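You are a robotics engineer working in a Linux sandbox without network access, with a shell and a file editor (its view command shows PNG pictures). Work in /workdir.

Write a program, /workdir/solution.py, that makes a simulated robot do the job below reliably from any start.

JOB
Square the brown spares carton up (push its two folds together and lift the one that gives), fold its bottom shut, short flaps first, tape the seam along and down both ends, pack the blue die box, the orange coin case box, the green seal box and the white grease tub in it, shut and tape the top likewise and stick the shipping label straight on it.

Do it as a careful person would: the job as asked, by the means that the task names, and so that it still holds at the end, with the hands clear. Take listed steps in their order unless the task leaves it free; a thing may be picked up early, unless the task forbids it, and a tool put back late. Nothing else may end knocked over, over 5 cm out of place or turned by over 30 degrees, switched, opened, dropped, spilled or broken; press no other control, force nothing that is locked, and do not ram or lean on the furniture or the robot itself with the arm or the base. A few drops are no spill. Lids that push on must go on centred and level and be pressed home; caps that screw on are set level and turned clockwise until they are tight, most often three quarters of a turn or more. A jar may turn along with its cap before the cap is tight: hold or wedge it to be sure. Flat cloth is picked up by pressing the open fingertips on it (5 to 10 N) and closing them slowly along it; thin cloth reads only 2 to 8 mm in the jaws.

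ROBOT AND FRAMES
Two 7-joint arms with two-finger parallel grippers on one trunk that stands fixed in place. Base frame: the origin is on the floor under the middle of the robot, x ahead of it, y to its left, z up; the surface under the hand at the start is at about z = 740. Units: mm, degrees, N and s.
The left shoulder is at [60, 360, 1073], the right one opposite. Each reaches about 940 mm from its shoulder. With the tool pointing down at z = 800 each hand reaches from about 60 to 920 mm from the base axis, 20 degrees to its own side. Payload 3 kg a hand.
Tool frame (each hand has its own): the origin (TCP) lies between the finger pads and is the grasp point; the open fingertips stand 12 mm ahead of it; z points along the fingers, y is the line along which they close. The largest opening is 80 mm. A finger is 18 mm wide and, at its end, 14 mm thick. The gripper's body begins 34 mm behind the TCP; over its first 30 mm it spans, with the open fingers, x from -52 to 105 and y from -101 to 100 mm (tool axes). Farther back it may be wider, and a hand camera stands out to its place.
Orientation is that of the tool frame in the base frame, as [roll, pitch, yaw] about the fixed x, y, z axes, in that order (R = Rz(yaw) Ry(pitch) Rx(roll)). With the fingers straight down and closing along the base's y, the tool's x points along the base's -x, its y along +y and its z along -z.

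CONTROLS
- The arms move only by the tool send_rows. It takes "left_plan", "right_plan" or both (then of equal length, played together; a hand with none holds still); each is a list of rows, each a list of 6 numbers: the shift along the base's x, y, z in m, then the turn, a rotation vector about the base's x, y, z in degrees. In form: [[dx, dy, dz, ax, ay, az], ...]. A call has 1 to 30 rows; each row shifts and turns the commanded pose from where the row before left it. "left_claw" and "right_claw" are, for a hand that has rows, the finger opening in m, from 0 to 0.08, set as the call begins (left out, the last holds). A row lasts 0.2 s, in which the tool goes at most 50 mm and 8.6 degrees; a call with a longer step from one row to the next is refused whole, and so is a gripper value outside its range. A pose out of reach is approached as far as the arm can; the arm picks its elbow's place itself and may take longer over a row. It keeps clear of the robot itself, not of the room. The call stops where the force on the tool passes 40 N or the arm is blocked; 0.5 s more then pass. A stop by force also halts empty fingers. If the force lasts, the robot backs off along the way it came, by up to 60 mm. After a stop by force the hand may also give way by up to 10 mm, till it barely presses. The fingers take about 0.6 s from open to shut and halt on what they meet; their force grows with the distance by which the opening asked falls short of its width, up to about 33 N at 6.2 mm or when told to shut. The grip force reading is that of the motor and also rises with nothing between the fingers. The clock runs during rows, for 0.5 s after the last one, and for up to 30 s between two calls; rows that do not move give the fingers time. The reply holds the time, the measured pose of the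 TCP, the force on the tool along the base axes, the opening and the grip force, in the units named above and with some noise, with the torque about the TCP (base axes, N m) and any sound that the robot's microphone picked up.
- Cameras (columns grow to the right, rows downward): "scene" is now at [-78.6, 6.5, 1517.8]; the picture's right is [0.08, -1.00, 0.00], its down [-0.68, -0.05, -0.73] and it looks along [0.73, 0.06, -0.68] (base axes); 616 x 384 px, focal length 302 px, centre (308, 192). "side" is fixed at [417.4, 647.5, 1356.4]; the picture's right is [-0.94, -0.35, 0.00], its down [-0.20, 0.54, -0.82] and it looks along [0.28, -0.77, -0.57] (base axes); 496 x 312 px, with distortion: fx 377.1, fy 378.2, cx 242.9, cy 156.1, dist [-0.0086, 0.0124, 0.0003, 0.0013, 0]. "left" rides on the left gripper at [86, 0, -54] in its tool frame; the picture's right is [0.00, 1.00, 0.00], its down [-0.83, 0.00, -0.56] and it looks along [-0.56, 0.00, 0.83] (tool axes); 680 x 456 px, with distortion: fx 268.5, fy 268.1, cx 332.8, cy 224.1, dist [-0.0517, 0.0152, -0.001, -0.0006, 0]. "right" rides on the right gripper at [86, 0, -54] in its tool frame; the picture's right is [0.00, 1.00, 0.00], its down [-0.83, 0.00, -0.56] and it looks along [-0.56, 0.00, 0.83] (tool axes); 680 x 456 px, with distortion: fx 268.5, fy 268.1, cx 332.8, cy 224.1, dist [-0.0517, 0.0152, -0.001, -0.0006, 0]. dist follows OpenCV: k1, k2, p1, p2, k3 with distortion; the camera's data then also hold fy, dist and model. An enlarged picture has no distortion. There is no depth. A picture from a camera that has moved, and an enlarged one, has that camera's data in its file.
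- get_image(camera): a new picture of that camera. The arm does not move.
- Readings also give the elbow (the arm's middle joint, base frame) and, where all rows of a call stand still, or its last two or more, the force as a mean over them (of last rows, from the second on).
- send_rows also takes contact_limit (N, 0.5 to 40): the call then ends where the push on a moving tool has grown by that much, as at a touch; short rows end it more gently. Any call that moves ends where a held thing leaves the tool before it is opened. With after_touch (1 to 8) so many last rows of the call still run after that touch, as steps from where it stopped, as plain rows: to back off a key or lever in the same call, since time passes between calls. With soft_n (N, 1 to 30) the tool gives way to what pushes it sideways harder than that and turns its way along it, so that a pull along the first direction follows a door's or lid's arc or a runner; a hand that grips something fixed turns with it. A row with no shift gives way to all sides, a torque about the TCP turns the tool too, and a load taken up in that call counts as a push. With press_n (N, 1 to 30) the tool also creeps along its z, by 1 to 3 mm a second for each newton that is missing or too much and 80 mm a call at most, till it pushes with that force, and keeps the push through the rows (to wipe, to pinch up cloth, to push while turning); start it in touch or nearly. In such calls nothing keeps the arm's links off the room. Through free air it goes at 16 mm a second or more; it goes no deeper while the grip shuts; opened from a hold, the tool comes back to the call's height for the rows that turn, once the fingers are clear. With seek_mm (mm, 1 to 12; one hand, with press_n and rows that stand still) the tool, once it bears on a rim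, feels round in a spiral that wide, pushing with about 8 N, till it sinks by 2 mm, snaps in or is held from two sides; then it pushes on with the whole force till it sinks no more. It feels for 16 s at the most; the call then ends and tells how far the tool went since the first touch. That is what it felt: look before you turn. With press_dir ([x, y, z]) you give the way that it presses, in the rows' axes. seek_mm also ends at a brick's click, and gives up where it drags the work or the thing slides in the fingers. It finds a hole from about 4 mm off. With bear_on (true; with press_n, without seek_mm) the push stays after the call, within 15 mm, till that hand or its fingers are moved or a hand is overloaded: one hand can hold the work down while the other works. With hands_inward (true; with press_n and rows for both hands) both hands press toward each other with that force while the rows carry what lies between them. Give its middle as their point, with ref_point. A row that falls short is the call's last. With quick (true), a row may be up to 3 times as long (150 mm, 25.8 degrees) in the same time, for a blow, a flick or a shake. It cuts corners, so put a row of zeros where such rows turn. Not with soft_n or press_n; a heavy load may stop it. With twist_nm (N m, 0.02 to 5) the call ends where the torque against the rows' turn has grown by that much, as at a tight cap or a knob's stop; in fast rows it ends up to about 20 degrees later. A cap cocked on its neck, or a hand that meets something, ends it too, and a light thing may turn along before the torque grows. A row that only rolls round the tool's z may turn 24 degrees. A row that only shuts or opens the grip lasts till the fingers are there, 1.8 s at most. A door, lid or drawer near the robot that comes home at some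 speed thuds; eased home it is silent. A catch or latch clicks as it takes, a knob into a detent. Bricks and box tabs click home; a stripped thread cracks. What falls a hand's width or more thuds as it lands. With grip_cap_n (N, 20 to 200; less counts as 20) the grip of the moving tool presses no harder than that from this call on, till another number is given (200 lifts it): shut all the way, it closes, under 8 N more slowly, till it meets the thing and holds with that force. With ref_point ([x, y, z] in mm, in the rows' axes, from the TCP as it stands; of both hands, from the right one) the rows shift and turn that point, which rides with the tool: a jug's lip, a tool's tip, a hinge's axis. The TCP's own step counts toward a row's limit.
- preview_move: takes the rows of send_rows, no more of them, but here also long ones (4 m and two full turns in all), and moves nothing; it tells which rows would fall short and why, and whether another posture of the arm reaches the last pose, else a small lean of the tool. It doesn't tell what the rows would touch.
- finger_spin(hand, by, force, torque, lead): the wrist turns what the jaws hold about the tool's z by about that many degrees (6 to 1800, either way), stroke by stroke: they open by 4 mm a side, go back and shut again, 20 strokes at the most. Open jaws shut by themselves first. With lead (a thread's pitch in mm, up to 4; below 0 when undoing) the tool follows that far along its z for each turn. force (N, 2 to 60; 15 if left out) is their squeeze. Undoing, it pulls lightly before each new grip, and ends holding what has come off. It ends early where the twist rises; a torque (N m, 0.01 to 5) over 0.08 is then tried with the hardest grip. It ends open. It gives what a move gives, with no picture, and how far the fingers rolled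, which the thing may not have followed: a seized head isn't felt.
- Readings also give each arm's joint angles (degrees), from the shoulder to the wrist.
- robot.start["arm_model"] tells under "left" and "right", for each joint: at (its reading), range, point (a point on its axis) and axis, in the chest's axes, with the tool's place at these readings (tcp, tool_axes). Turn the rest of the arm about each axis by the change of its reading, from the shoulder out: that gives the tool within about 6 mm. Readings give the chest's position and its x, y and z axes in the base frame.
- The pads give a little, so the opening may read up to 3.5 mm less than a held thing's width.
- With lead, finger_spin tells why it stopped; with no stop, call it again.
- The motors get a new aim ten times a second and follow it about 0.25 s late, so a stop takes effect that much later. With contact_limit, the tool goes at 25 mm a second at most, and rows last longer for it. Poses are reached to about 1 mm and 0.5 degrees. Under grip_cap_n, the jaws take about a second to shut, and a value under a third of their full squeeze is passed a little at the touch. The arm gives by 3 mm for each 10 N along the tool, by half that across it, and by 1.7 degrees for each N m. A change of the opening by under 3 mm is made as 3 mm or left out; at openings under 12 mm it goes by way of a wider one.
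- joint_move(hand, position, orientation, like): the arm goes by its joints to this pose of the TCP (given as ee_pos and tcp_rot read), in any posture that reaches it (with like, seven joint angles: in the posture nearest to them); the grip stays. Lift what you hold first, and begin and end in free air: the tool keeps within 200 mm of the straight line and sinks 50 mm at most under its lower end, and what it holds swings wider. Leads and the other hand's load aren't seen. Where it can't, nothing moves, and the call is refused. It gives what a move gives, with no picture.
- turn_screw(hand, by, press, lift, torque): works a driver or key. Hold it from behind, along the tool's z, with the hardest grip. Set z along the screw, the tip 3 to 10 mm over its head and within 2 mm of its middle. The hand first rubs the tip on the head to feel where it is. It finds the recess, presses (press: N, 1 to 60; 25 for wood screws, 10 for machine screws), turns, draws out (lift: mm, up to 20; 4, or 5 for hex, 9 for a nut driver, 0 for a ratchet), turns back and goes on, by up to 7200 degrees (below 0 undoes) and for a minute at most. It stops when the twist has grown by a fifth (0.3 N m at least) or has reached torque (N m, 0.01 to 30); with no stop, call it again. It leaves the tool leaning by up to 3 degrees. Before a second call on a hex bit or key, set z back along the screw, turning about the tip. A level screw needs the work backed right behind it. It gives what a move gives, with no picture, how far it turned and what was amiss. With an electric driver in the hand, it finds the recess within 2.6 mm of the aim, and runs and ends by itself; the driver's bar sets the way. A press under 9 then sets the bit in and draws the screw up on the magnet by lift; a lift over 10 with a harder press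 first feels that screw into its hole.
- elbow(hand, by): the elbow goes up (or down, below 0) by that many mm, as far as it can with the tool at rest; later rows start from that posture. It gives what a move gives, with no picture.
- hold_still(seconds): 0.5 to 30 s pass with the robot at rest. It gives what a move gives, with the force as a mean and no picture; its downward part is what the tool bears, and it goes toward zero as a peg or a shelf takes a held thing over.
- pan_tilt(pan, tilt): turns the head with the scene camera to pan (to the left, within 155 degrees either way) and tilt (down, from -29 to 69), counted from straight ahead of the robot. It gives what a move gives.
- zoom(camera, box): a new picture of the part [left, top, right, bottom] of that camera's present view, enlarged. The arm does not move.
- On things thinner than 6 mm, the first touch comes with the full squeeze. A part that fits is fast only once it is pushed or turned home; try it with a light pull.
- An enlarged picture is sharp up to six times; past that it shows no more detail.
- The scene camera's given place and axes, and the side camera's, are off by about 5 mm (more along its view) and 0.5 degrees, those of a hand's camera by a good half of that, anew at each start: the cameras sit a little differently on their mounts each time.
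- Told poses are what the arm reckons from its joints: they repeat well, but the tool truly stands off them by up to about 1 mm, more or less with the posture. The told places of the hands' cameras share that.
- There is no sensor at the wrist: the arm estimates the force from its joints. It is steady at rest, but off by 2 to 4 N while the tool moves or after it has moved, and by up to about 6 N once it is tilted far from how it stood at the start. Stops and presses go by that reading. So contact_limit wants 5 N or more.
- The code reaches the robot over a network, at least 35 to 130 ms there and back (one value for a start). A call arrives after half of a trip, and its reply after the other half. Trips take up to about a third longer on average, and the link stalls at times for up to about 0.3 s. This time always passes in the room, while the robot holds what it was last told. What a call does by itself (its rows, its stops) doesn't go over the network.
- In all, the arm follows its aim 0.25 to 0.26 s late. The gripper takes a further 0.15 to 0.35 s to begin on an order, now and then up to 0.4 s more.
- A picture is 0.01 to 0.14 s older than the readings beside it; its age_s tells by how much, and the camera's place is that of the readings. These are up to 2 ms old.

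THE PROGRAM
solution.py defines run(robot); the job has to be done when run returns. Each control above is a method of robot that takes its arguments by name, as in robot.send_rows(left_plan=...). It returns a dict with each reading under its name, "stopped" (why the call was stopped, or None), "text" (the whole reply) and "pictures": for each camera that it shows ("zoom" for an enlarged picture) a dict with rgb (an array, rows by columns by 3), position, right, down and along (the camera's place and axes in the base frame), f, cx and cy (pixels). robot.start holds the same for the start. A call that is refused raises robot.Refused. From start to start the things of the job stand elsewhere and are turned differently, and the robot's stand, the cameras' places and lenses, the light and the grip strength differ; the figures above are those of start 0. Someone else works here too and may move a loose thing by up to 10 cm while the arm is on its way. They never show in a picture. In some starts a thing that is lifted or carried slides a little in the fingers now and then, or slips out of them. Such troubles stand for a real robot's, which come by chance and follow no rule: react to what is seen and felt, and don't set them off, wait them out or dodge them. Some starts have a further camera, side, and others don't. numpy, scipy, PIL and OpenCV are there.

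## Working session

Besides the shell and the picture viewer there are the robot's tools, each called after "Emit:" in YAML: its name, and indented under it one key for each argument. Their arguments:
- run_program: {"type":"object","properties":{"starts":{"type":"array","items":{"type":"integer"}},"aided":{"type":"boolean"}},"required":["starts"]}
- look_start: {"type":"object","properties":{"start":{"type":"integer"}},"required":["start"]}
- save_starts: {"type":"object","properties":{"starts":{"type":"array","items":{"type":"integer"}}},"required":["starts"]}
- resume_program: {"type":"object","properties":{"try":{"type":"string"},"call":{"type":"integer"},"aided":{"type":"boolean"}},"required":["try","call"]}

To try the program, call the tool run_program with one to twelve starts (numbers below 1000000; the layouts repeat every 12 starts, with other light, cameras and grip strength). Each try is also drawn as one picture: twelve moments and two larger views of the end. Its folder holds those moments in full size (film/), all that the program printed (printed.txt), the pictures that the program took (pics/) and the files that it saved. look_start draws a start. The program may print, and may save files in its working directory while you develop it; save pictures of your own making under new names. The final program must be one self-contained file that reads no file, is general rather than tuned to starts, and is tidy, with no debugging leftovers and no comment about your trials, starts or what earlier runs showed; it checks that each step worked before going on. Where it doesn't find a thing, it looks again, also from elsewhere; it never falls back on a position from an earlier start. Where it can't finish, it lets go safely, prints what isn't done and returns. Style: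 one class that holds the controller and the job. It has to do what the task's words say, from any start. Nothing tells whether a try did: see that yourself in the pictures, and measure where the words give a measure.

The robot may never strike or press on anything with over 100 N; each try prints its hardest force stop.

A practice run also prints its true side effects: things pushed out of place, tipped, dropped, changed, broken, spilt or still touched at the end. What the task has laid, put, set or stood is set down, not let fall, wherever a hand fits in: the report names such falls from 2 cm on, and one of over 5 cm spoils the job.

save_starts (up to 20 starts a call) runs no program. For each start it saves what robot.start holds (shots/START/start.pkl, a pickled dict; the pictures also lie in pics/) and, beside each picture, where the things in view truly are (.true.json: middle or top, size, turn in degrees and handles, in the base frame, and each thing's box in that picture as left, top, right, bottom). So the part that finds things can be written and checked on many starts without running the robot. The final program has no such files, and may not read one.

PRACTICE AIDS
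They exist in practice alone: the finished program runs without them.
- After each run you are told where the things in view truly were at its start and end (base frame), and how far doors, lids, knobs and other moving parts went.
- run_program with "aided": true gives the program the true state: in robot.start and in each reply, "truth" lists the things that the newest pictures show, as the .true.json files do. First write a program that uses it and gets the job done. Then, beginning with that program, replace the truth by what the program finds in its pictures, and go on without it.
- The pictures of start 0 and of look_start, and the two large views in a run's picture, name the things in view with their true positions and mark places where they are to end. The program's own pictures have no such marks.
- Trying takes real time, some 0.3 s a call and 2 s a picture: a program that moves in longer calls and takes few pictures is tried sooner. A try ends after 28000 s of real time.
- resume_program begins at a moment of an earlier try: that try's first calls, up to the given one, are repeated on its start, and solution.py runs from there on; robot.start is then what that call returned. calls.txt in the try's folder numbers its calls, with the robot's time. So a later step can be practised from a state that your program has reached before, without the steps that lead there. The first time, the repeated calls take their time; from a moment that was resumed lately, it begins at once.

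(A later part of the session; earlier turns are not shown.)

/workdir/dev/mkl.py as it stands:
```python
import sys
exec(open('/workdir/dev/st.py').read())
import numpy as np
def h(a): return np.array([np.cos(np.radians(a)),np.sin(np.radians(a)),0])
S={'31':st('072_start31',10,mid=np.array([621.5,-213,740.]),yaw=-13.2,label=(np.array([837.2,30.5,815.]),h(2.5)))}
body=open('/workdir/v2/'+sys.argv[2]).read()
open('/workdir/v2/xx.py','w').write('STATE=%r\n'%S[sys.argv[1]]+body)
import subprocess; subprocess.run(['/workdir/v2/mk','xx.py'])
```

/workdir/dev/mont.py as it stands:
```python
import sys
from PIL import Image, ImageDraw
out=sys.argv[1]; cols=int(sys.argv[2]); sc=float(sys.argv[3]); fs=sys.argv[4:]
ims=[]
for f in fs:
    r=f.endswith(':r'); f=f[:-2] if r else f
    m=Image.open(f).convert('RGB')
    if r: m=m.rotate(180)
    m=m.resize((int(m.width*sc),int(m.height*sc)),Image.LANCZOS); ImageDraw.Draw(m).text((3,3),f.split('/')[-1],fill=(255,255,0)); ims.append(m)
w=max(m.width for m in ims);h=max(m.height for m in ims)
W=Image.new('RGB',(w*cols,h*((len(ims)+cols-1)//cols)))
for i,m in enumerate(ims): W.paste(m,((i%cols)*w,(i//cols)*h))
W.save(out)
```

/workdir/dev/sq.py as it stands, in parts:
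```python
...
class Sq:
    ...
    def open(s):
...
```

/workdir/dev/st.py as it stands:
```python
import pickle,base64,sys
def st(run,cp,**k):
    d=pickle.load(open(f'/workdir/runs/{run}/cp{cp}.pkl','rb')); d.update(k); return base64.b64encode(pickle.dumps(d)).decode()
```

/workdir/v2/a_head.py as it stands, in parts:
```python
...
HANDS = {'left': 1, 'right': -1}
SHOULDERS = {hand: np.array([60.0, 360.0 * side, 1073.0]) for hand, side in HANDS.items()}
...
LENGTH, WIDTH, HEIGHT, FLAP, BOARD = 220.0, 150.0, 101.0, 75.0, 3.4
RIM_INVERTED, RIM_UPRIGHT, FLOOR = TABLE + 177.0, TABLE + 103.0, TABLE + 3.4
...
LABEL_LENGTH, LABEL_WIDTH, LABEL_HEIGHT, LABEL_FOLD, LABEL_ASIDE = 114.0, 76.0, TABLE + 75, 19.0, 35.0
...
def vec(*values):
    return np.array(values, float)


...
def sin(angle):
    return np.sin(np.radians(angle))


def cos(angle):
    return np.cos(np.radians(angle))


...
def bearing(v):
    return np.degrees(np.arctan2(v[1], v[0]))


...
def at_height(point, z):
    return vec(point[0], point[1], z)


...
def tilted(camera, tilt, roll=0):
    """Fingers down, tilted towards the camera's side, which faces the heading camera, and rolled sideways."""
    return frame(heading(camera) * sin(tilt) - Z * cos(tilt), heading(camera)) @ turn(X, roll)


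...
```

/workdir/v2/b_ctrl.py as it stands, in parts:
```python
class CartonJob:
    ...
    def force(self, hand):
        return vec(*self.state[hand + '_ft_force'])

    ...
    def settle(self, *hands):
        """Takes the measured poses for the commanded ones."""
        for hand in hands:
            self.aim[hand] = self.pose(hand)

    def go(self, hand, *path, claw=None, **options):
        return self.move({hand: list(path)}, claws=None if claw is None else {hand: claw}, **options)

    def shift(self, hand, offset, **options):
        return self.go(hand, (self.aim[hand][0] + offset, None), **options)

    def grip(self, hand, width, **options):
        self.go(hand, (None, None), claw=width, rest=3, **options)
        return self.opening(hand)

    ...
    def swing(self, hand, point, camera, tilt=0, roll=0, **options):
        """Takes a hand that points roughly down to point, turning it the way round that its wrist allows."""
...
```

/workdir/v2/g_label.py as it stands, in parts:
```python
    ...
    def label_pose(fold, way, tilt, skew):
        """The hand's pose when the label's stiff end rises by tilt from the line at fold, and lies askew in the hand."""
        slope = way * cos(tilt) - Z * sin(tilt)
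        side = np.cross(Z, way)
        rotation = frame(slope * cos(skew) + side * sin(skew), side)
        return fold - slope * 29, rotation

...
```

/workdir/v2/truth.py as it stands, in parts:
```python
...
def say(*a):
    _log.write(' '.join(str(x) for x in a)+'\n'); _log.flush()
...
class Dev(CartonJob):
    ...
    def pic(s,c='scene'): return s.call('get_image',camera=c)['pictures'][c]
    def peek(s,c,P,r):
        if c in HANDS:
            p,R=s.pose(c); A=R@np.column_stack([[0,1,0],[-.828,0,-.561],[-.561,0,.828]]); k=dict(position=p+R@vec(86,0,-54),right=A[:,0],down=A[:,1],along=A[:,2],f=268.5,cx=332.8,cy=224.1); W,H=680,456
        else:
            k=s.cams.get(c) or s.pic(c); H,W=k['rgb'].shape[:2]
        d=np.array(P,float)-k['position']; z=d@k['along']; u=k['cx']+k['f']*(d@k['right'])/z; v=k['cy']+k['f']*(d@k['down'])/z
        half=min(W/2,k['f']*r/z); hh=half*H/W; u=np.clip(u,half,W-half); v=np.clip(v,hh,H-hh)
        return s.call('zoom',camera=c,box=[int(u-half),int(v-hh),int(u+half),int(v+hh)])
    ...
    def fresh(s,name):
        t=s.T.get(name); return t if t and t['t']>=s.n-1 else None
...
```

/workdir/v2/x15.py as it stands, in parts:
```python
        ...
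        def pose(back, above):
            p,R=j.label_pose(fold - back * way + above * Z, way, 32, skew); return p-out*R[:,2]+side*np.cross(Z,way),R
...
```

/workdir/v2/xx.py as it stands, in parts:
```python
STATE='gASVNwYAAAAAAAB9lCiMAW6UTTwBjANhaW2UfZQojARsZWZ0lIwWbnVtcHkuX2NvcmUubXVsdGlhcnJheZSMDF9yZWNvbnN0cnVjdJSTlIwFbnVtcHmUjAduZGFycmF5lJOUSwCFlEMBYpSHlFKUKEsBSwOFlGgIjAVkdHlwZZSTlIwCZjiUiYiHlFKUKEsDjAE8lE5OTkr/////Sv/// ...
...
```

Emit:
run_program:
  starts: [0,1,2,3,4,5]
  aided: true

```text
start 0: the program ran to its end; ended at 31 s after 17 calls; force stops 0; side effects: sp label is still touched; picture: runs/078_start0/film.png
truly, at the start (base frame, mm): brown spares carton middle [731.0, -161.0, 742.0], turned -105.0 degrees; blue die box middle [618.0, 131.0, 760.0], turned -73.0 degrees; brown spares carton inside top [688.0, -149.0, 818.0], turned -105.0 degrees; orange coin case box middle [624.0, 32.0, 757.0], turned -41.0 degrees; green seal box middle [724.0, 100.0, 752.0], turned -23.0 degrees; white grease tub middle [645.0, 223.0, 759.0], turned 169.0 degrees; shipping label middle [839.0, 260.0, 815.0], turned -95.0 degrees; brown spares carton back bottom flap middle [607.0, -283.0, 751.0], turned to 0.0 degrees (shut 90.0, open 0.0); brown spares carton back wall middle [693.0, -306.0, 751.0], turned to 178.0 degrees (shut 90.0, open 0.0); brown spares carton right bottom flap middle [602.0, -318.0, 744.0], turned to -0.0 degrees (shut 90.0, open 0.0); brown spares carton front bottom flap middle [645.0, -138.0, 742.0], turned to 0.0 degrees (shut 90.0, open 0.0); brown spares carton left bottom flap middle [658.0, -105.0, 748.0], turned to 0.0 degrees (shut 90.0, open 0.0); brown spares carton left wall middle [740.0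, -127.0, 748.0], turned to 2.0 degrees (shut 90.0, open 0.0); brown spares carton back top flap middle [779.0, -328.0, 751.0], turned to 0.0 degrees (shut 90.0, open 0.0); brown spares carton front top flap middle [817.0, -183.0, 742.0], turned to 0.0 degrees (shut 90.0, open 0.0); brown spares carton left top flap middle [822.0, -148.0, 748.0], turned to 0.0 degrees (shut 90.0, open 0.0)
truly, at the end (base frame, mm): brown spares carton middle [731.0, -161.0, 742.0], turned -105.0 degrees; blue die box middle [618.0, 131.0, 760.0], turned -73.0 degrees; brown spares carton inside top [688.0, -149.0, 818.0], turned -105.0 degrees; orange coin case box middle [624.0, 32.0, 757.0], turned -41.0 degrees; green seal box middle [724.0, 100.0, 752.0], turned -23.0 degrees; white grease tub middle [647.0, 223.0, 759.0], turned 168.0 degrees; shipping label middle [620.0, 259.0, 911.0], turned -65.0 degrees; label feeder middle [865.0, 257.0, 777.0], turned -95.0 degrees; brown spares carton right bottom flap middle [602.0, -318.0, 744.0], turned to -0.0 degrees (shut 90.0, open 0.0); brown spares carton back bottom flap middle [607.0, -283.0, 751.0], turned to 0.0 degrees (shut 90.0, open 0.0); brown spares carton right wall middle [684.0, -340.0, 744.0], turned to 2.0 degrees (shut 90.0, open 0.0); brown spares carton back wall middle [693.0, -306.0, 751.0], turned to 178.0 degrees (shut 90.0, open 0.0); brown spares carton left bottom flap middle [658.0, -105.0, 748.0], turned to 0.0 degrees (shut 90.0, open 0.0); brown spares carton right top flap middle [766.0, -361.0, 744.0], turned to -0.0 degrees (shut 90.0, open 0.0); brown spares carton left wall middle [740.0, -127.0, 748.0], turned to 2.0 degrees (shut 90.0, open 0.0); brown spares carton front bottom flap middle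 [645.0, -138.0, 742.0], turned to 0.0 degrees (shut 90.0, open 0.0)
truly, parts that move: brown spares carton back bottom flap turns from 90 (shut) to 0 (open) degrees: 0 at the start, 0 to 0 on the way, 0 at the end; brown spares carton back wall turns from 90 (shut) to 0 (open) degrees: 178 at the start, 178 to 178 on the way, 178 at the end; brown spares carton right bottom flap turns from 90 (shut) to 0 (open) degrees: -0 at the start, -0 to -0 on the way, -0 at the end; brown spares carton front bottom flap turns from 90 (shut) to 0 (open) degrees: 0 at the start, 0 to 0 on the way, 0 at the end; brown spares carton left bottom flap turns from 90 (shut) to 0 (open) degrees: 0 at the start, 0 to 0 on the way, 0 at the end; brown spares carton left wall turns from 90 (shut) to 0 (open) degrees: 2 at the start, 2 to 2 on the way, 2 at the end; brown spares carton back top flap turns from 90 (shut) to 0 (open) degrees: 0 at the start, 0 to 0 on the way, 0 at the end; brown spares carton front top flap turns from 90 (shut) to 0 (open) degrees: 0 at the start, 0 to 0 on the way, 0 at the end

start 1: the program ran to its end; ended at 31 s after 17 calls; force stops 0; side effects: sp label is still touched; picture: runs/078_start1/film.png
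truly, at the start (base frame, mm): brown spares carton middle [779.0, -288.0, 742.0], turned -108.0 degrees; blue die box middle [766.0, -56.0, 760.0], turned -111.0 degrees; brown spares carton inside top [737.0, -274.0, 818.0], turned -108.0 degrees; orange coin case box middle [800.0, 133.0, 757.0], turned 7.0 degrees; green seal box middle [689.0, 45.0, 752.0], turned 58.0 degrees; white grease tub middle [849.0, -109.0, 759.0], turned 0.0 degrees; shipping label middle [891.0, 54.0, 815.0], turned -94.0 degrees; brown spares carton back bottom flap middle [648.0, -402.0, 751.0], turned to 0.0 degrees (shut 90.0, open 0.0); brown spares carton right bottom flap middle [641.0, -437.0, 744.0], turned to -0.0 degrees (shut 90.0, open 0.0); brown spares carton front bottom flap middle [695.0, -260.0, 742.0], turned to 0.0 degrees (shut 90.0, open 0.0); brown spares carton left bottom flap middle [710.0, -228.0, 748.0], turned to 0.0 degrees (shut 90.0, open 0.0); label feeder middle [917.0, 52.0, 777.0], turned -94.0 degrees; brown spares carton back wall middle [732.0, -430.0, 751.0], turned to 178.0 degrees (shut 90.0, open 0.0); brown spares carton right wall middle [721.0, -464.0, 744.0], turned to 2.0 degrees (shut 90.0, open 0.0)
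truly, at the end (base frame, mm): blue die box middle [766.0, -56.0, 760.0], turned -111.0 degrees; brown spares carton inside top [737.0, -274.0, 818.0], turned -108.0 degrees; orange coin case box middle [800.0, 133.0, 757.0], turned 7.0 degrees; green seal box middle [689.0, 45.0, 752.0], turned 58.0 degrees; white grease tub middle [849.0, -109.0, 759.0], turned 0.0 degrees; shipping label middle [620.0, 251.0, 904.0], turned -90.0 degrees; brown spares carton right bottom flap middle [641.0, -437.0, 744.0], turned to -0.0 degrees (shut 90.0, open 0.0); brown spares carton back bottom flap middle [648.0, -402.0, 751.0], turned to 0.0 degrees (shut 90.0, open 0.0); label feeder middle [917.0, 52.0, 777.0], turned -94.0 degrees; brown spares carton right wall middle [721.0, -464.0, 744.0], turned to 2.0 degrees (shut 90.0, open 0.0); brown spares carton back wall middle [732.0, -430.0, 751.0], turned to 178.0 degrees (shut 90.0, open 0.0); brown spares carton right top flap middle [802.0, -490.0, 744.0], turned to -0.0 degrees (shut 90.0, open 0.0); brown spares carton back top flap middle [817.0, -458.0, 751.0], turned to 0.0 degrees (shut 90.0, open 0.0); brown spares carton front bottom flap middle [695.0, -260.0, 742.0], turned to 0.0 degrees (shut 90.0, open 0.0)
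truly, parts that move: brown spares carton back bottom flap turns from 90 (shut) to 0 (open) degrees: 0 at the start, 0 to 0 on the way, 0 at the end; brown spares carton right bottom flap turns from 90 (shut) to 0 (open) degrees: -0 at the start, -0 to -0 on the way, -0 at the end; brown spares carton front bottom flap turns from 90 (shut) to 0 (open) degrees: 0 at the start, 0 to 0 on the way, 0 at the end; brown spares carton left bottom flap turns from 90 (shut) to 0 (open) degrees: 0 at the start, 0 to 0 on the way, 0 at the end; brown spares carton back wall turns from 90 (shut) to 0 (open) degrees: 178 at the start, 178 to 178 on the way, 178 at the end; brown spares carton right wall turns from 90 (shut) to 0 (open) degrees: 2 at the start, 2 to 2 on the way, 2 at the end; brown spares carton right top flap turns from 90 (shut) to 0 (open) degrees: -0 at the start, -0 to -0 on the way, -0 at the end; brown spares carton back top flap turns from 90 (shut) to 0 (open) degrees: 0 at the start, 0 to 0 on the way, 0 at the end

start 2: the program ran to its end; ended at 31 s after 17 calls; force stops 0; side effects: none; picture: runs/078_start2/film.png
truly, at the start (base frame, mm): brown spares carton middle [744.0, -262.0, 742.0], turned -77.0 degrees; blue die box middle [649.0, 120.0, 760.0], turned 111.0 degrees; brown spares carton inside top [701.0, -272.0, 818.0], turned -77.0 degrees; orange coin case box middle [741.0, 237.0, 757.0], turned 103.0 degrees; green seal box middle [744.0, -63.0, 752.0], turned -52.0 degrees; white grease tub middle [729.0, 45.0, 759.0], turned -98.0 degrees; shipping label middle [870.0, 94.0, 815.0], turned -67.0 degrees; brown spares carton left bottom flap middle [654.0, -247.0, 748.0], turned to 0.0 degrees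 (shut 90.0, open 0.0); brown spares carton front bottom flap middle [658.0, -282.0, 742.0], turned to 0.0 degrees (shut 90.0, open 0.0); brown spares carton back bottom flap middle [691.0, -428.0, 751.0], turned to 0.0 degrees (shut 90.0, open 0.0); brown spares carton left wall middle [737.0, -228.0, 748.0], turned to 2.0 degrees (shut 90.0, open 0.0); label feeder middle [894.0, 105.0, 777.0], turned -67.0 degrees; brown spares carton back wall middle [778.0, -408.0, 751.0], turned to 178.0 degrees (shut 90.0, open 0.0); brown spares carton left top flap middle [820.0, -209.0, 748.0], turned to 0.0 degrees (shut 90.0, open 0.0); brown spares carton front top flap middle [831.0, -243.0, 742.0], turned to 0.0 degrees (shut 90.0, open 0.0)
truly, at the end (base frame, mm): brown spares carton middle [744.0, -262.0, 742.0], turned -77.0 degrees; blue die box middle [649.0, 120.0, 760.0], turned 111.0 degrees; brown spares carton inside top [701.0, -272.0, 818.0], turned -77.0 degrees; orange coin case box middle [741.0, 237.0, 757.0], turned 103.0 degrees; green seal box middle [744.0, -63.0, 752.0], turned -52.0 degrees; white grease tub middle [756.0, 57.0, 759.0], turned -97.0 degrees; shipping label middle [870.0, 94.0, 815.0], turned -67.0 degrees; label feeder middle [894.0, 105.0, 777.0], turned -67.0 degrees; brown spares carton back bottom flap middle [691.0, -428.0, 751.0], turned to 0.0 degrees (shut 90.0, open 0.0); brown spares carton front bottom flap middle [658.0, -282.0, 742.0], turned to 0.0 degrees (shut 90.0, open 0.0); brown spares carton back wall middle [778.0, -408.0, 751.0], turned to 178.0 degrees (shut 90.0, open 0.0); brown spares carton left bottom flap middle [654.0, -247.0, 748.0], turned to 0.0 degrees (shut 90.0, open 0.0)
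truly, parts that move: brown spares carton left bottom flap turns from 90 (shut) to 0 (open) degrees: 0 at the start, 0 to 0 on the way, 0 at the end; brown spares carton front bottom flap turns from 90 (shut) to 0 (open) degrees: 0 at the start, 0 to 0 on the way, 0 at the end; brown spares carton back bottom flap turns from 90 (shut) to 0 (open) degrees: 0 at the start, 0 to 0 on the way, 0 at the end; brown spares carton left wall turns from 90 (shut) to 0 (open) degrees: 2 at the start, 2 to 2 on the way, 2 at the end; brown spares carton back wall turns from 90 (shut) to 0 (open) degrees: 178 at the start, 178 to 178 on the way, 178 at the end; brown spares carton left top flap turns from 90 (shut) to 0 (open) degrees: 0 at the start, 0 to 0 on the way, 0 at the end; brown spares carton front top flap turns from 90 (shut) to 0 (open) degrees: 0 at the start, 0 to 0 on the way, 0 at the end

start 3: the program ran to its end; ended at 33 s after 17 calls; force stops 0; side effects: none; picture: runs/078_start3/film.png
truly, at the start (base frame, mm): brown spares carton middle [774.0, -256.0, 742.0], turned -112.0 degrees; blue die box middle [672.0, 71.0, 760.0], turned 82.0 degrees; brown spares carton inside top [732.0, -240.0, 818.0], turned -112.0 degrees; orange coin case box middle [763.0, 204.0, 757.0], turned -12.0 degrees; green seal box middle [591.0, 237.0, 752.0], turned 98.0 degrees; white grease tub middle [649.0, -78.0, 759.0], turned 80.0 degrees; shipping label middle [856.0, -19.0, 815.0], turned -70.0 degrees; brown spares carton back bottom flap middle [636.0, -363.0, 751.0], turned to 0.0 degrees (shut 90.0, open 0.0); label feeder middle [880.0, -10.0, 777.0], turned -70.0 degrees; brown spares carton front bottom flap middle [691.0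, -223.0, 742.0], turned to 0.0 degrees (shut 90.0, open 0.0); brown spares carton right bottom flap middle [627.0, -397.0, 744.0], turned to -0.0 degrees (shut 90.0, open 0.0); brown spares carton left bottom flap middle [708.0, -192.0, 748.0], turned to 0.0 degrees (shut 90.0, open 0.0); brown spares carton back wall middle [719.0, -395.0, 751.0], turned to 178.0 degrees (shut 90.0, open 0.0)
truly, at the end (base frame, mm): blue die box middle [672.0, 71.0, 760.0], turned 82.0 degrees; brown spares carton inside top [732.0, -240.0, 818.0], turned -112.0 degrees; orange coin case box middle [763.0, 204.0, 757.0], turned -12.0 degrees; green seal box middle [591.0, 237.0, 752.0], turned 98.0 degrees; white grease tub middle [649.0, -78.0, 759.0], turned 80.0 degrees; shipping label middle [856.0, -19.0, 815.0], turned -70.0 degrees; brown spares carton right bottom flap middle [627.0, -397.0, 744.0], turned to -0.0 degrees (shut 90.0, open 0.0); brown spares carton back bottom flap middle [636.0, -363.0, 751.0], turned to 0.0 degrees (shut 90.0, open 0.0); brown spares carton right wall middle [706.0, -428.0, 744.0], turned to 2.0 degrees (shut 90.0, open 0.0); brown spares carton back wall middle [719.0, -395.0, 751.0], turned to 178.0 degrees (shut 90.0, open 0.0); label feeder middle [880.0, -10.0, 777.0], turned -70.0 degrees; brown spares carton right top flap middle [785.0, -459.0, 744.0], turned to -0.0 degrees (shut 90.0, open 0.0); brown spares carton back top flap middle [801.0, -428.0, 751.0], turned to 0.0 degrees (shut 90.0, open 0.0)
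truly, parts that move: brown spares carton back bottom flap turns from 90 (shut) to 0 (open) degrees: 0 at the start, 0 to 0 on the way, 0 at the end; brown spares carton front bottom flap turns from 90 (shut) to 0 (open) degrees: 0 at the start, 0 to 0 on the way, 0 at the end; brown spares carton right bottom flap turns from 90 (shut) to 0 (open) degrees: -0 at the start, -0 to -0 on the way, -0 at the end; brown spares carton left bottom flap turns from 90 (shut) to 0 (open) degrees: 0 at the start, 0 to 0 on the way, 0 at the end; brown spares carton back wall turns from 90 (shut) to 0 (open) degrees: 178 at the start, 178 to 178 on the way, 178 at the end; brown spares carton right wall turns from 90 (shut) to 0 (open) degrees: 2 at the start, 2 to 2 on the way, 2 at the end; brown spares carton right top flap turns from 90 (shut) to 0 (open) degrees: -0 at the start, -0 to -0 on the way, -0 at the end; brown spares carton back top flap turns from 90 (shut) to 0 (open) degrees: 0 at the start, 0 to 0 on the way, 0 at the end

start 4: the program ran to its end; ended at 32 s after 17 calls; force stops 0; side effects: sp label is still touched; picture: runs/078_start4/film.png
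truly, at the start (base frame, mm): brown spares carton middle [740.0, -195.0, 742.0], turned -90.0 degrees; blue die box middle [602.0, -34.0, 760.0], turned -86.0 degrees; brown spares carton inside top [695.0, -195.0, 818.0], turned -90.0 degrees; orange coin case box middle [739.0, 206.0, 757.0], turned -27.0 degrees; green seal box middle [602.0, 131.0, 752.0], turned 76.0 degrees; white grease tub middle [848.0, -49.0, 759.0], turned -10.0 degrees; shipping label middle [845.0, 90.0, 815.0], turned -90.0 degrees; brown spares carton back bottom flap middle [651.0, -345.0, 751.0], turned to 0.0 degrees (shut 90.0, open 0.0); brown spares carton right bottom flap middle [655.0, -380.0, 744.0], turned to -0.0 degrees (shut 90.0, open 0.0); brown spares carton front bottom flap middle [651.0, -195.0, 742.0], turned to 0.0 degrees (shut 90.0, open 0.0); brown spares carton left bottom flap middle [655.0, -160.0, 748.0], turned to 0.0 degrees (shut 90.0, open 0.0); brown spares carton back wall middle [740.0, -345.0, 751.0], turned to 178.0 degrees (shut 90.0, open 0.0); brown spares carton right wall middle [740.0, -380.0, 744.0], turned to 2.0 degrees (shut 90.0, open 0.0); brown spares carton left wall middle [740.0, -160.0, 748.0], turned to 2.0 degrees (shut 90.0, open 0.0); label feeder middle [871.0, 90.0, 777.0], turned -90.0 degrees; brown spares carton back top flap middle [829.0, -345.0, 751.0], turned to 0.0 degrees (shut 90.0, open 0.0)
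truly, at the end (base frame, mm): brown spares carton middle [740.0, -195.0, 742.0], turned -90.0 degrees; blue die box middle [602.0, -34.0, 760.0], turned -86.0 degrees; brown spares carton inside top [695.0, -195.0, 818.0], turned -90.0 degrees; orange coin case box middle [739.0, 206.0, 757.0], turned -27.0 degrees; green seal box middle [602.0, 131.0, 752.0], turned 76.0 degrees; white grease tub middle [848.0, -49.0, 759.0], turned -10.0 degrees; shipping label middle [621.0, 215.0, 919.0], turned -90.0 degrees; label feeder middle [871.0, 90.0, 777.0], turned -90.0 degrees; brown spares carton back bottom flap middle [651.0, -345.0, 751.0], turned to 0.0 degrees (shut 90.0, open 0.0); brown spares carton right wall middle [740.0, -380.0, 744.0], turned to 2.0 degrees (shut 90.0, open 0.0); red tape gun middle [754.0, -606.0, 769.0], turned 10.0 degrees; brown spares carton back wall middle [740.0, -345.0, 751.0], turned to 178.0 degrees (shut 90.0, open 0.0)
truly, parts that move: brown spares carton back bottom flap turns from 90 (shut) to 0 (open) degrees: 0 at the start, 0 to 0 on the way, 0 at the end; brown spares carton right bottom flap turns from 90 (shut) to 0 (open) degrees: -0 at the start, -0 to -0 on the way, -0 at the end; brown spares carton front bottom flap turns from 90 (shut) to 0 (open) degrees: 0 at the start, 0 to 0 on the way, 0 at the end; brown spares carton left bottom flap turns from 90 (shut) to 0 (open) degrees: 0 at the start, 0 to 0 on the way, 0 at the end; brown spares carton back wall turns from 90 (shut) to 0 (open) degrees: 178 at the start, 178 to 178 on the way, 178 at the end; brown spares carton right wall turns from 90 (shut) to 0 (open) degrees: 2 at the start, 2 to 2 on the way, 2 at the end; brown spares carton left wall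 turns from 90 (shut) to 0 (open) degrees: 2 at the start, 2 to 2 on the way, 2 at the end; brown spares carton back top flap turns from 90 (shut) to 0 (open) degrees: 0 at the start, 0 to 0 on the way, 0 at the end

start 5: the program ran to its end; ended at 32 s after 17 calls; force stops 0; side effects: sp label is still touched; picture: runs/078_start5/film.png
truly, at the start (base frame, mm): blue die box middle [637.0, -22.0, 760.0], turned 30.0 degrees; brown spares carton inside top [643.0, -273.0, 818.0], turned -91.0 degrees; orange coin case box middle [785.0, 179.0, 757.0], turned -136.0 degrees; green seal box middle [742.0, 63.0, 752.0], turned 88.0 degrees; white grease tub middle [761.0, -83.0, 759.0], turned -122.0 degrees; shipping label middle [873.0, -28.0, 815.0], turned -108.0 degrees; brown spares carton front bottom flap middle [599.0, -272.0, 742.0], turned to 0.0 degrees (shut 90.0, open 0.0); brown spares carton left bottom flap middle [603.0, -237.0, 748.0], turned to 0.0 degrees (shut 90.0, open 0.0); brown spares carton back bottom flap middle [597.0, -422.0, 751.0], turned to 0.0 degrees (shut 90.0, open 0.0); brown spares carton left wall middle [688.0, -238.0, 748.0], turned to 2.0 degrees (shut 90.0, open 0.0); brown spares carton back wall middle [686.0, -423.0, 751.0], turned to 178.0 degrees (shut 90.0, open 0.0); brown spares carton right wall middle [685.0, -458.0, 744.0], turned to 2.0 degrees (shut 90.0, open 0.0); brown spares carton left top flap middle [773.0, -239.0, 748.0], turned to 0.0 degrees (shut 90.0, open 0.0); brown spares carton front top flap middle [776.0, -274.0, 742.0], turned to 0.0 degrees (shut 90.0, open 0.0); brown spares carton back top flap middle [775.0, -424.0, 751.0], turned to 0.0 degrees (shut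 90.0, open 0.0)
truly, at the end (base frame, mm): brown spares carton middle [687.0, -273.0, 742.0], turned -91.0 degrees; blue die box middle [637.0, -22.0, 760.0], turned 30.0 degrees; brown spares carton inside top [643.0, -273.0, 818.0], turned -91.0 degrees; orange coin case box middle [785.0, 179.0, 757.0], turned -136.0 degrees; green seal box middle [746.0, 61.0, 752.0], turned 88.0 degrees; white grease tub middle [761.0, -83.0, 759.0], turned -122.0 degrees; shipping label middle [625.0, 241.0, 902.0], turned -73.0 degrees; brown spares carton back bottom flap middle [597.0, -422.0, 751.0], turned to 0.0 degrees (shut 90.0, open 0.0); brown spares carton back wall middle [686.0, -423.0, 751.0], turned to 178.0 degrees (shut 90.0, open 0.0); brown spares carton right wall middle [685.0, -458.0, 744.0], turned to 2.0 degrees (shut 90.0, open 0.0); red tape gun middle [736.0, -606.0, 769.0], turned 11.0 degrees; brown spares carton front bottom flap middle [599.0, -272.0, 742.0], turned to 0.0 degrees (shut 90.0, open 0.0); brown spares carton back top flap middle [775.0, -424.0, 751.0], turned to 0.0 degrees (shut 90.0, open 0.0); brown spares carton left bottom flap middle [603.0, -237.0, 748.0], turned to 0.0 degrees (shut 90.0, open 0.0); label feeder middle [898.0, -36.0, 777.0], turned -108.0 degrees; brown spares carton left wall middle [688.0, -238.0, 748.0], turned to 2.0 degrees (shut 90.0, open 0.0)
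truly, parts that move: brown spares carton front bottom flap turns from 90 (shut) to 0 (open) degrees: 0 at the start, 0 to 0 on the way, 0 at the end; brown spares carton left bottom flap turns from 90 (shut) to 0 (open) degrees: 0 at the start, 0 to 0 on the way, 0 at the end; brown spares carton back bottom flap turns from 90 (shut) to 0 (open) degrees: 0 at the start, 0 to 0 on the way, 0 at the end; brown spares carton left wall turns from 90 (shut) to 0 (open) degrees: 2 at the start, 2 to 2 on the way, 2 at the end; brown spares carton back wall turns from 90 (shut) to 0 (open) degrees: 178 at the start, 178 to 178 on the way, 178 at the end; brown spares carton right wall turns from 90 (shut) to 0 (open) degrees: 2 at the start, 2 to 2 on the way, 2 at the end; brown spares carton left top flap turns from 90 (shut) to 0 (open) degrees: 0 at the start, 0 to 0 on the way, 0 at the end; brown spares carton front top flap turns from 90 (shut) to 0 (open) degrees: 0 at the start, 0 to 0 on the way, 0 at the end
```

```bash
cd /workdir; for d in runs/078_*; do grep -v '^#' $d/log.txt | cut -c1-130; done
```

```text
variant 0 0 0
  shot 5 (array([-22. ,  -8.8,  40.2]), -95.0, 44, [901.0, 976.0])
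  shot 7 (array([-22.9,  -0.1,  41.2]), -90.0, 90, [851.0, 987.0])
  shot 9 (array([  0. , -21.2,  50.2]), -90.0, 92, [852.0, 969.0])
  shot 11 (array([  8. , -20.2,  50.2]), -89.0, 90, [849.0, 970.0])
  shot 13 (array([  8.8, -19.6,  51.1]), -81.0, 90, [849.0, 972.0])
  shot 15 (array([  8.5, -20.1,  50.1]), -65.0, 90, [850.0, 971.0])
variant 1 0 0
  shot 5 (array([-11.3,  -9.9,  50.8]), -93.0, 46, [895.0, 971.0])
  shot 7 (array([-11.3,   0.1,  52.3]), -90.0, 90, [844.0, 972.0])
  shot 9 (array([-10.3, -17.9,  53.1]), -90.0, 88, [844.0, 970.0])
  shot 11 (array([ -8.3, -19.9,  54.2]), -90.0, 90, [844.0, 968.0])
  shot 13 (array([ -2.5, -19.7,  55.6]), -90.0, 90, [845.0, 964.0])
  shot 15 (array([  1.7, -20.3,  55.8]), -90.0, 90, [846.0, 961.0])
variant 2 16 0
  shot 5 (array([ -2.5, -57.1, 219.7]), -67.0, 0, [814.0, 816.0])
  shot 7 (array([-157.5,  231.1,  143.6]), -67.0, 0, [814.0, 816.0])
  shot 9 (array([-157.5,  231.1,  143.6]), -67.0, 0, [814.0, 816.0])
  shot 11 (array([-157.5,  231.1,  143.7]), -67.0, 0, [814.0, 816.0])
  shot 13 (array([-157.7,  231. ,  143.6]), -67.0, 0, [814.0, 816.0])
  shot 15 (array([-157.9,  231.1,  144.1]), -67.0, 0, [814.0, 816.0])
variant 3 16 0
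  shot 5 (array([ -0.4, -56.3, 221. ]), -70.0, 0, [814.0, 816.0])
  shot 7 (array([-268.5,  216.2,  144.6]), -70.0, 0, [814.0, 816.0])
  shot 9 (array([-268.5,  216.2,  144.7]), -70.0, 0, [814.0, 816.0])
  shot 11 (array([-268.5,  216.2,  144.7]), -70.0, 0, [814.0, 816.0])
  shot 13 (array([-268.1,  215.8,  144.7]), -70.0, 0, [814.0, 816.0])
  shot 15 (array([-268.7,  216.1,  145.5]), -70.0, 0, [814.0, 816.0])
variant 4 0 30
  shot 5 (array([-35.9, -12.8,  39.3]), -96.0, 46, [894.0, 978.0])
  shot 7 (array([-37.3,   0.1,  39.3]), -90.0, 90, [859.0, 985.0])
  shot 9 (array([-36.3, -19. ,  40.2]), -90.0, 90, [859.0, 984.0])
  shot 11 (array([-36.3, -19. ,  40.2]), -90.0, 90, [859.0, 984.0])
  shot 13 (array([-35.3, -19.2,  41. ]), -90.0, 90, [858.0, 982.0])
  shot 15 (array([-34.1, -18.7,  41.9]), -90.0, 90, [858.0, 980.0])
variant 5 0 30
  shot 5 (array([-43.3, -11.9,  34.3]), -114.0, 46, [892.0, 975.0])
  shot 7 (array([-45.7,   0.2,  34.1]), -90.0, 90, [859.0, 994.0])
  shot 9 (array([-44.8, -19.8,  34.1]), -91.0, 90, [859.0, 992.0])
  shot 11 (array([-44.8, -19.8,  35.1]), -90.0, 90, [858.0, 992.0])
  shot 13 (array([-42.8, -20.2,  36.6]), -90.0, 90, [856.0, 989.0])
  shot 15 (array([-10. , -14.2,  58.2]), -74.0, 90, [837.0, 967.0])
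```

```bash
cd /workdir; cat > v2/x14.py <<'EOF'
def run(robot):
    j=Dev(robot); vars(j).update(pickle.loads(base64.b64decode(STATE))); j.n=0; j.settle(*HANDS); j.loud=False
    try:
        top=RIM_UPRIGHT+BOARD; fold,way=j.label; skew=max(0.0, bearing(fold - SHOULDERS['left']) + 30 - bearing(way))
        u=j.along; place=at_height(j.mid+LABEL_ASIDE*j.across-LABEL_FOLD*u,top)
        j.swing('right',at_height(place-120*j.across+10*u,top+40),270+j.yaw,-35,claw=80)
        def shot(tag,P=place+10*u+25*Z,r=100):
            j.peek('right',P,r); t=j.fresh('shipping label'); say('  ',tag,j.n,t and ((vec(*t['centre'])-place)@np.column_stack([u,j.across,Z]),t['yaw'],t['tilt'],t['foot_top_z']),j.pose('left')[0][2],j.force('left')); return t
        for low,slope,pull in VARS:
            say('variant',low,slope,pull)
            path = [j.label_pose(place + ahead * u + above * Z, u, tilt, skew) for ahead, above, tilt in
                ((29, 100, 35), (29, 64, 35), (27, 56, 35), (17, 45, 38), (8, 30, 44), (2, 14, 50), (0, 3, slope), (0,low,slope))]
            j.go('left', path[0], step=25, rest=3)
            j.go('left', *path[1:], step=3, spin=3, rest=4); shot('laid')
            j.go('left',path[-2]); j.grip('left', 14); shot('open')
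            d=-cos(pull)*u+sin(pull)*Z
            j.shift('left',15*d,step=3); shot('15'); j.shift('left',25*d,step=3); j.shift('left',70*Z,step=12); t=shot('off')
            if t and t['foot_top_z'][1]<850: break
            j.go('left',(j.aim['left'][0]+40*Z,tilted(90+j.yaw,0)),rest=40); j.grip('left',0); skew=0
    except Exception: say(traceback.format_exc()[-700:])
VARS=[(3,53,70),(-2,53,70),(-4,60,70),(3,53,0)]
EOF
python3 dev/mkl.py 31 x14.py
```

```text
(no output)
```

Emit:
resume_program:
  try: "072_start31"
  call: 331
  aided: true

```text
start 31: the program ran to its end; ended at 778 s after 13 calls; force stops 0; side effects: none; picture: runs/079_start31/film.png
truly, at the start (base frame, mm): brown spares carton middle [697.0, -229.0, 742.0], turned -100.0 degrees; blue die box middle [628.0, -48.0, 760.0], turned -16.0 degrees; brown spares carton inside top [654.0, -221.0, 818.0], turned -100.0 degrees; orange coin case box middle [638.0, 75.0, 757.0], turned -170.0 degrees; green seal box middle [721.0, 201.0, 752.0], turned 88.0 degrees; white grease tub middle [757.0, 55.0, 759.0], turned 48.0 degrees; shipping label middle [855.0, 32.0, 815.0], turned -87.0 degrees; brown spares carton back bottom flap middle [583.0, -361.0, 751.0], turned to 0.0 degrees (shut 90.0, open 0.0); brown spares carton front bottom flap middle [610.0, -214.0, 742.0], turned to 0.0 degrees (shut 90.0, open 0.0); brown spares carton left bottom flap middle [620.0, -180.0, 748.0], turned to 0.0 degrees (shut 90.0, open 0.0); brown spares carton back wall middle [671.0, -377.0, 751.0], turned to 178.0 degrees (shut 90.0, open 0.0); brown spares carton left wall middle [704.0, -195.0, 748.0], turned to 2.0 degrees (shut 90.0, open 0.0); label feeder middle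 [881.0, 34.0, 777.0], turned -87.0 degrees; brown spares carton back top flap middle [758.0, -393.0, 751.0], turned to 0.0 degrees (shut 90.0, open 0.0)
truly, at the end (base frame, mm): brown spares carton middle [610.0, -289.0, 792.0], turned 167.0 degrees; shipping label middle [629.0, -178.0, 845.0], turned -103.0 degrees; brown spares carton front top flap middle [618.0, -252.0, 843.0], turned to 90.2 degrees (shut 90.0, open 0.0); brown spares carton right top flap middle [553.0, -195.0, 839.0], turned to 89.9 degrees (shut 90.0, open 0.0); brown spares carton left top flap middle [695.0, -232.0, 839.0], turned to 90.8 degrees (shut 90.0, open 0.0); brown spares carton back top flap middle [630.0, -175.0, 843.0], turned to 90.2 degrees (shut 90.0, open 0.0); brown spares carton front bottom flap middle [618.0, -252.0, 742.0], turned to 90.0 degrees (shut 90.0, open 0.0); brown spares carton right wall middle [515.0, -188.0, 792.0], turned to 87.5 degrees (shut 90.0, open 0.0); brown spares carton left wall middle [733.0, -239.0, 792.0], turned to 87.5 degrees (shut 90.0, open 0.0); brown spares carton back wall middle [638.0, -138.0, 792.0], turned to 92.5 degrees (shut 90.0, open 0.0); red tape gun middle [777.0, -594.0, 769.0], turned 16.0 degrees; label feeder middle [881.0, 34.0, 777.0], turned -87.0 degrees
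truly, parts that move: brown spares carton back bottom flap turns from 90 (shut) to 0 (open) degrees: 0 at the start, 0 to 0 on the way, 0 at the end; brown spares carton front bottom flap turns from 90 (shut) to 0 (open) degrees: 0 at the start, 0 to 90 on the way, 90 at the end; brown spares carton left bottom flap turns from 90 (shut) to 0 (open) degrees: 0 at the start, 0 to 0 on the way, 0 at the end; brown spares carton back wall turns from 90 (shut) to 0 (open) degrees: 178 at the start, 92.5 to 178 on the way, 92.5 at the end; brown spares carton left wall turns from 90 (shut) to 0 (open) degrees: 2 at the start, 2 to 87.5 on the way, 87.5 at the end; brown spares carton back top flap turns from 90 (shut) to 0 (open) degrees: 0 at the start, 0 to 90.3 on the way, 90.2 at the end; brown spares carton left top flap turns from 90 (shut) to 0 (open) degrees: 90.8 at the start, 90.8 to 90.8 on the way, 90.8 at the end; brown spares carton right top flap turns from 90 (shut) to 0 (open) degrees: 90 at the start, 89.9 to 90 on the way, 89.9 at the end
```

```bash
cd /workdir; cat runs/079_start31/log.txt | cut -c1-330; rm -f /tmp/m.png; python3 dev/mont.py /tmp/m.png 4 0.6 $(ls runs/079_start31/pics/*zoom*.png | sed 's/$/:r/')
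```

```text
variant 3 53 70
   laid 5 (array([25.6,  0.4, 16.6]), -104.0, 8, [845.0, 881.0]) 872.2 [ 0.3 -0.6  0. ]
   open 8 (array([22.4,  0.7, 13.6]), -104.0, 11, [845.0, 876.0]) 872.2 [-1.1  0.1  0. ]
   15 10 (array([23.4,  1. , 17.6]), -103.0, 21, [845.0, 883.0]) 887.0 [ 0.8 -0.5 -3.4]
   off 13 (array([18.3,  0.8, -1.4]), -103.0, 0, [845.0, 845.0]) 980.3 [-0.3  0.  -2.8]
```

View /tmp/m.png

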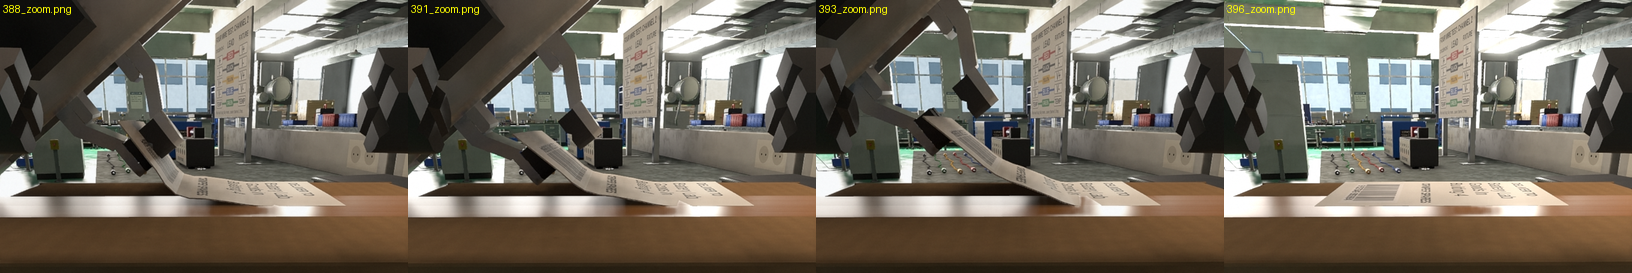

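```bash
cd /workdir; python3 - <<'EOF'
s=open('/workdir/v2/x14.py').read()
s=s.replace("for low,slope,pull in VARS:","for low,slope,pull,err in VARS:").replace("say('variant',low,slope,pull)","say('variant',low,slope,pull,err)").replace("u, tilt, skew) for","u, tilt, skew+err) for")
s=s[:s.index('VARS=[')]+"VARS=[(3,53,0,7),(3,53,0,0),(-2,53,0,0)]\n"
s=s.replace("j.go('left',(j.aim['left'][0]+40*Z,tilted(90+j.yaw,0)),rest=40); j.grip('left',0); skew=0","j.go('left',(j.aim['left'][0]+40*Z,tilted(90+j.yaw,0)),rest=40); j.grip('left',0); skew=0; j.pic('right'); t=j.fresh('shipping label'); p,R=j.pose('left'); say('  hang',t and R.T@(vec(*t['centre'])-p))")
open('/workdir/v2/x14.py','w').write(s)
EOF
python3 dev/mkl.py 31 x14.py
```

```text
(no output)
```

Emit:
resume_program:
  try: "072_start31"
  call: 331
  aided: true

```text
start 31: the program ran to its end; ended at 809 s after 29 calls; force stops 0; side effects: none; picture: runs/080_start31/film.png
truly, at the start (base frame, mm): brown spares carton middle [697.0, -229.0, 742.0], turned -100.0 degrees; blue die box middle [628.0, -48.0, 760.0], turned -16.0 degrees; brown spares carton inside top [654.0, -221.0, 818.0], turned -100.0 degrees; orange coin case box middle [638.0, 75.0, 757.0], turned -170.0 degrees; green seal box middle [721.0, 201.0, 752.0], turned 88.0 degrees; white grease tub middle [757.0, 55.0, 759.0], turned 48.0 degrees; shipping label middle [855.0, 32.0, 815.0], turned -87.0 degrees; brown spares carton back bottom flap middle [583.0, -361.0, 751.0], turned to 0.0 degrees (shut 90.0, open 0.0); brown spares carton front bottom flap middle [610.0, -214.0, 742.0], turned to 0.0 degrees (shut 90.0, open 0.0); brown spares carton left bottom flap middle [620.0, -180.0, 748.0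], turned to 0.0 degrees (shut 90.0, open 0.0); brown spares carton back wall middle [671.0, -377.0, 751.0], turned to 178.0 degrees (shut 90.0, open 0.0); brown spares carton left wall middle [704.0, -195.0, 748.0], turned to 2.0 degrees (shut 90.0, open 0.0); label feeder middle [881.0, 34.0, 777.0], turned -87.0 degrees; brown spares carton back top flap middle [758.0, -393.0, 751.0], turned to 0.0 degrees (shut 90.0, open 0.0)
truly, at the end (base frame, mm): brown spares carton middle [609.0, -289.0, 792.0], turned 167.0 degrees; shipping label middle [629.0, -176.0, 845.0], turned -102.0 degrees; brown spares carton front top flap middle [618.0, -252.0, 843.0], turned to 90.2 degrees (shut 90.0, open 0.0); brown spares carton right top flap middle [552.0, -195.0, 839.0], turned to 89.9 degrees (shut 90.0, open 0.0); brown spares carton back top flap middle [629.0, -175.0, 843.0], turned to 90.1 degrees (shut 90.0, open 0.0); brown spares carton left top flap middle [695.0, -231.0, 839.0], turned to 90.8 degrees (shut 90.0, open 0.0); brown spares carton front bottom flap middle [618.0, -251.0, 742.0], turned to 89.9 degrees (shut 90.0, open 0.0); brown spares carton right wall middle [514.0, -188.0, 792.0], turned to 87.5 degrees (shut 90.0, open 0.0); brown spares carton back wall middle [637.0, -138.0, 793.0], turned to 92.5 degrees (shut 90.0, open 0.0); brown spares carton left wall middle [732.0, -238.0, 792.0], turned to 87.5 degrees (shut 90.0, open 0.0); red tape gun middle [777.0, -594.0, 769.0], turned 16.0 degrees; label feeder middle [881.0, 34.0, 777.0], turned -87.0 degrees
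truly, parts that move: brown spares carton back bottom flap turns from 90 (shut) to 0 (open) degrees: 0 at the start, 0 to 0 on the way, 0 at the end; brown spares carton front bottom flap turns from 90 (shut) to 0 (open) degrees: 0 at the start, 0 to 90 on the way, 89.9 at the end; brown spares carton left bottom flap turns from 90 (shut) to 0 (open) degrees: 0 at the start, 0 to 0 on the way, 0 at the end; brown spares carton back wall turns from 90 (shut) to 0 (open) degrees: 178 at the start, 92.5 to 178 on the way, 92.5 at the end; brown spares carton left wall turns from 90 (shut) to 0 (open) degrees: 2 at the start, 2 to 87.5 on the way, 87.5 at the end; brown spares carton back top flap turns from 90 (shut) to 0 (open) degrees: 0 at the start, 0 to 90.3 on the way, 90.1 at the end; brown spares carton left top flap turns from 90 (shut) to 0 (open) degrees: 90.8 at the start, 90.8 to 90.8 on the way, 90.8 at the end; brown spares carton right top flap turns from 90 (shut) to 0 (open) degrees: 90 at the start, 89.9 to 90 on the way, 89.9 at the end
```

```bash
cd /workdir; cat runs/080_start31/log.txt | cut -c1-330; rm -f /tmp/m.png; python3 dev/mont.py /tmp/m.png 4 0.6 $(ls runs/080_start31/pics/*zoom*.png | sed 's/$/:r/')
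```

```text
variant 3 53 0 7
   laid 5 (array([25.6,  4.6, 18.6]), -99.0, 10, [845.0, 885.0]) 872.7 [-1. -1.  0.]
   open 8 (array([23.5,  5.1, 14.6]), -97.0, 16, [845.0, 876.0]) 872.7 [-0.9 -1.  -0.1]
   15 10 (array([ 9.2,  4.8, 13.6]), -97.0, 16, [845.0, 876.0]) 872.6 [ 1.1 -1.2 -3.2]
   off 13 (array([-41.1,   4.3,  52.6]), -101.0, 61, [848.0, 950.0]) 942.8 [-0.2 -0.5 -2.9]
  hang [ 2.2 -0.5 47.4]
variant 3 53 0 0
   laid 21 (array([26.1,  2.6, 16.6]), -102.0, 7, [845.0, 880.0]) 872.2 [-0.9 -0.7 -1.5]
   open 24 (array([23.2,  1.9, 13.6]), -102.0, 11, [845.0, 876.0]) 873.0 [ 0.3  0.4 -2.1]
   15 26 (array([19.8,  3.2,  9.6]), -102.0, 10, [845.0, 867.0]) 872.9 [ 2.1  0.6 -1.7]
   off 29 (array([17.9,  2.7, -1.4]), -102.0, 0, [845.0, 845.0]) 942.9 [ 0.7 -1.  -2.6]
```

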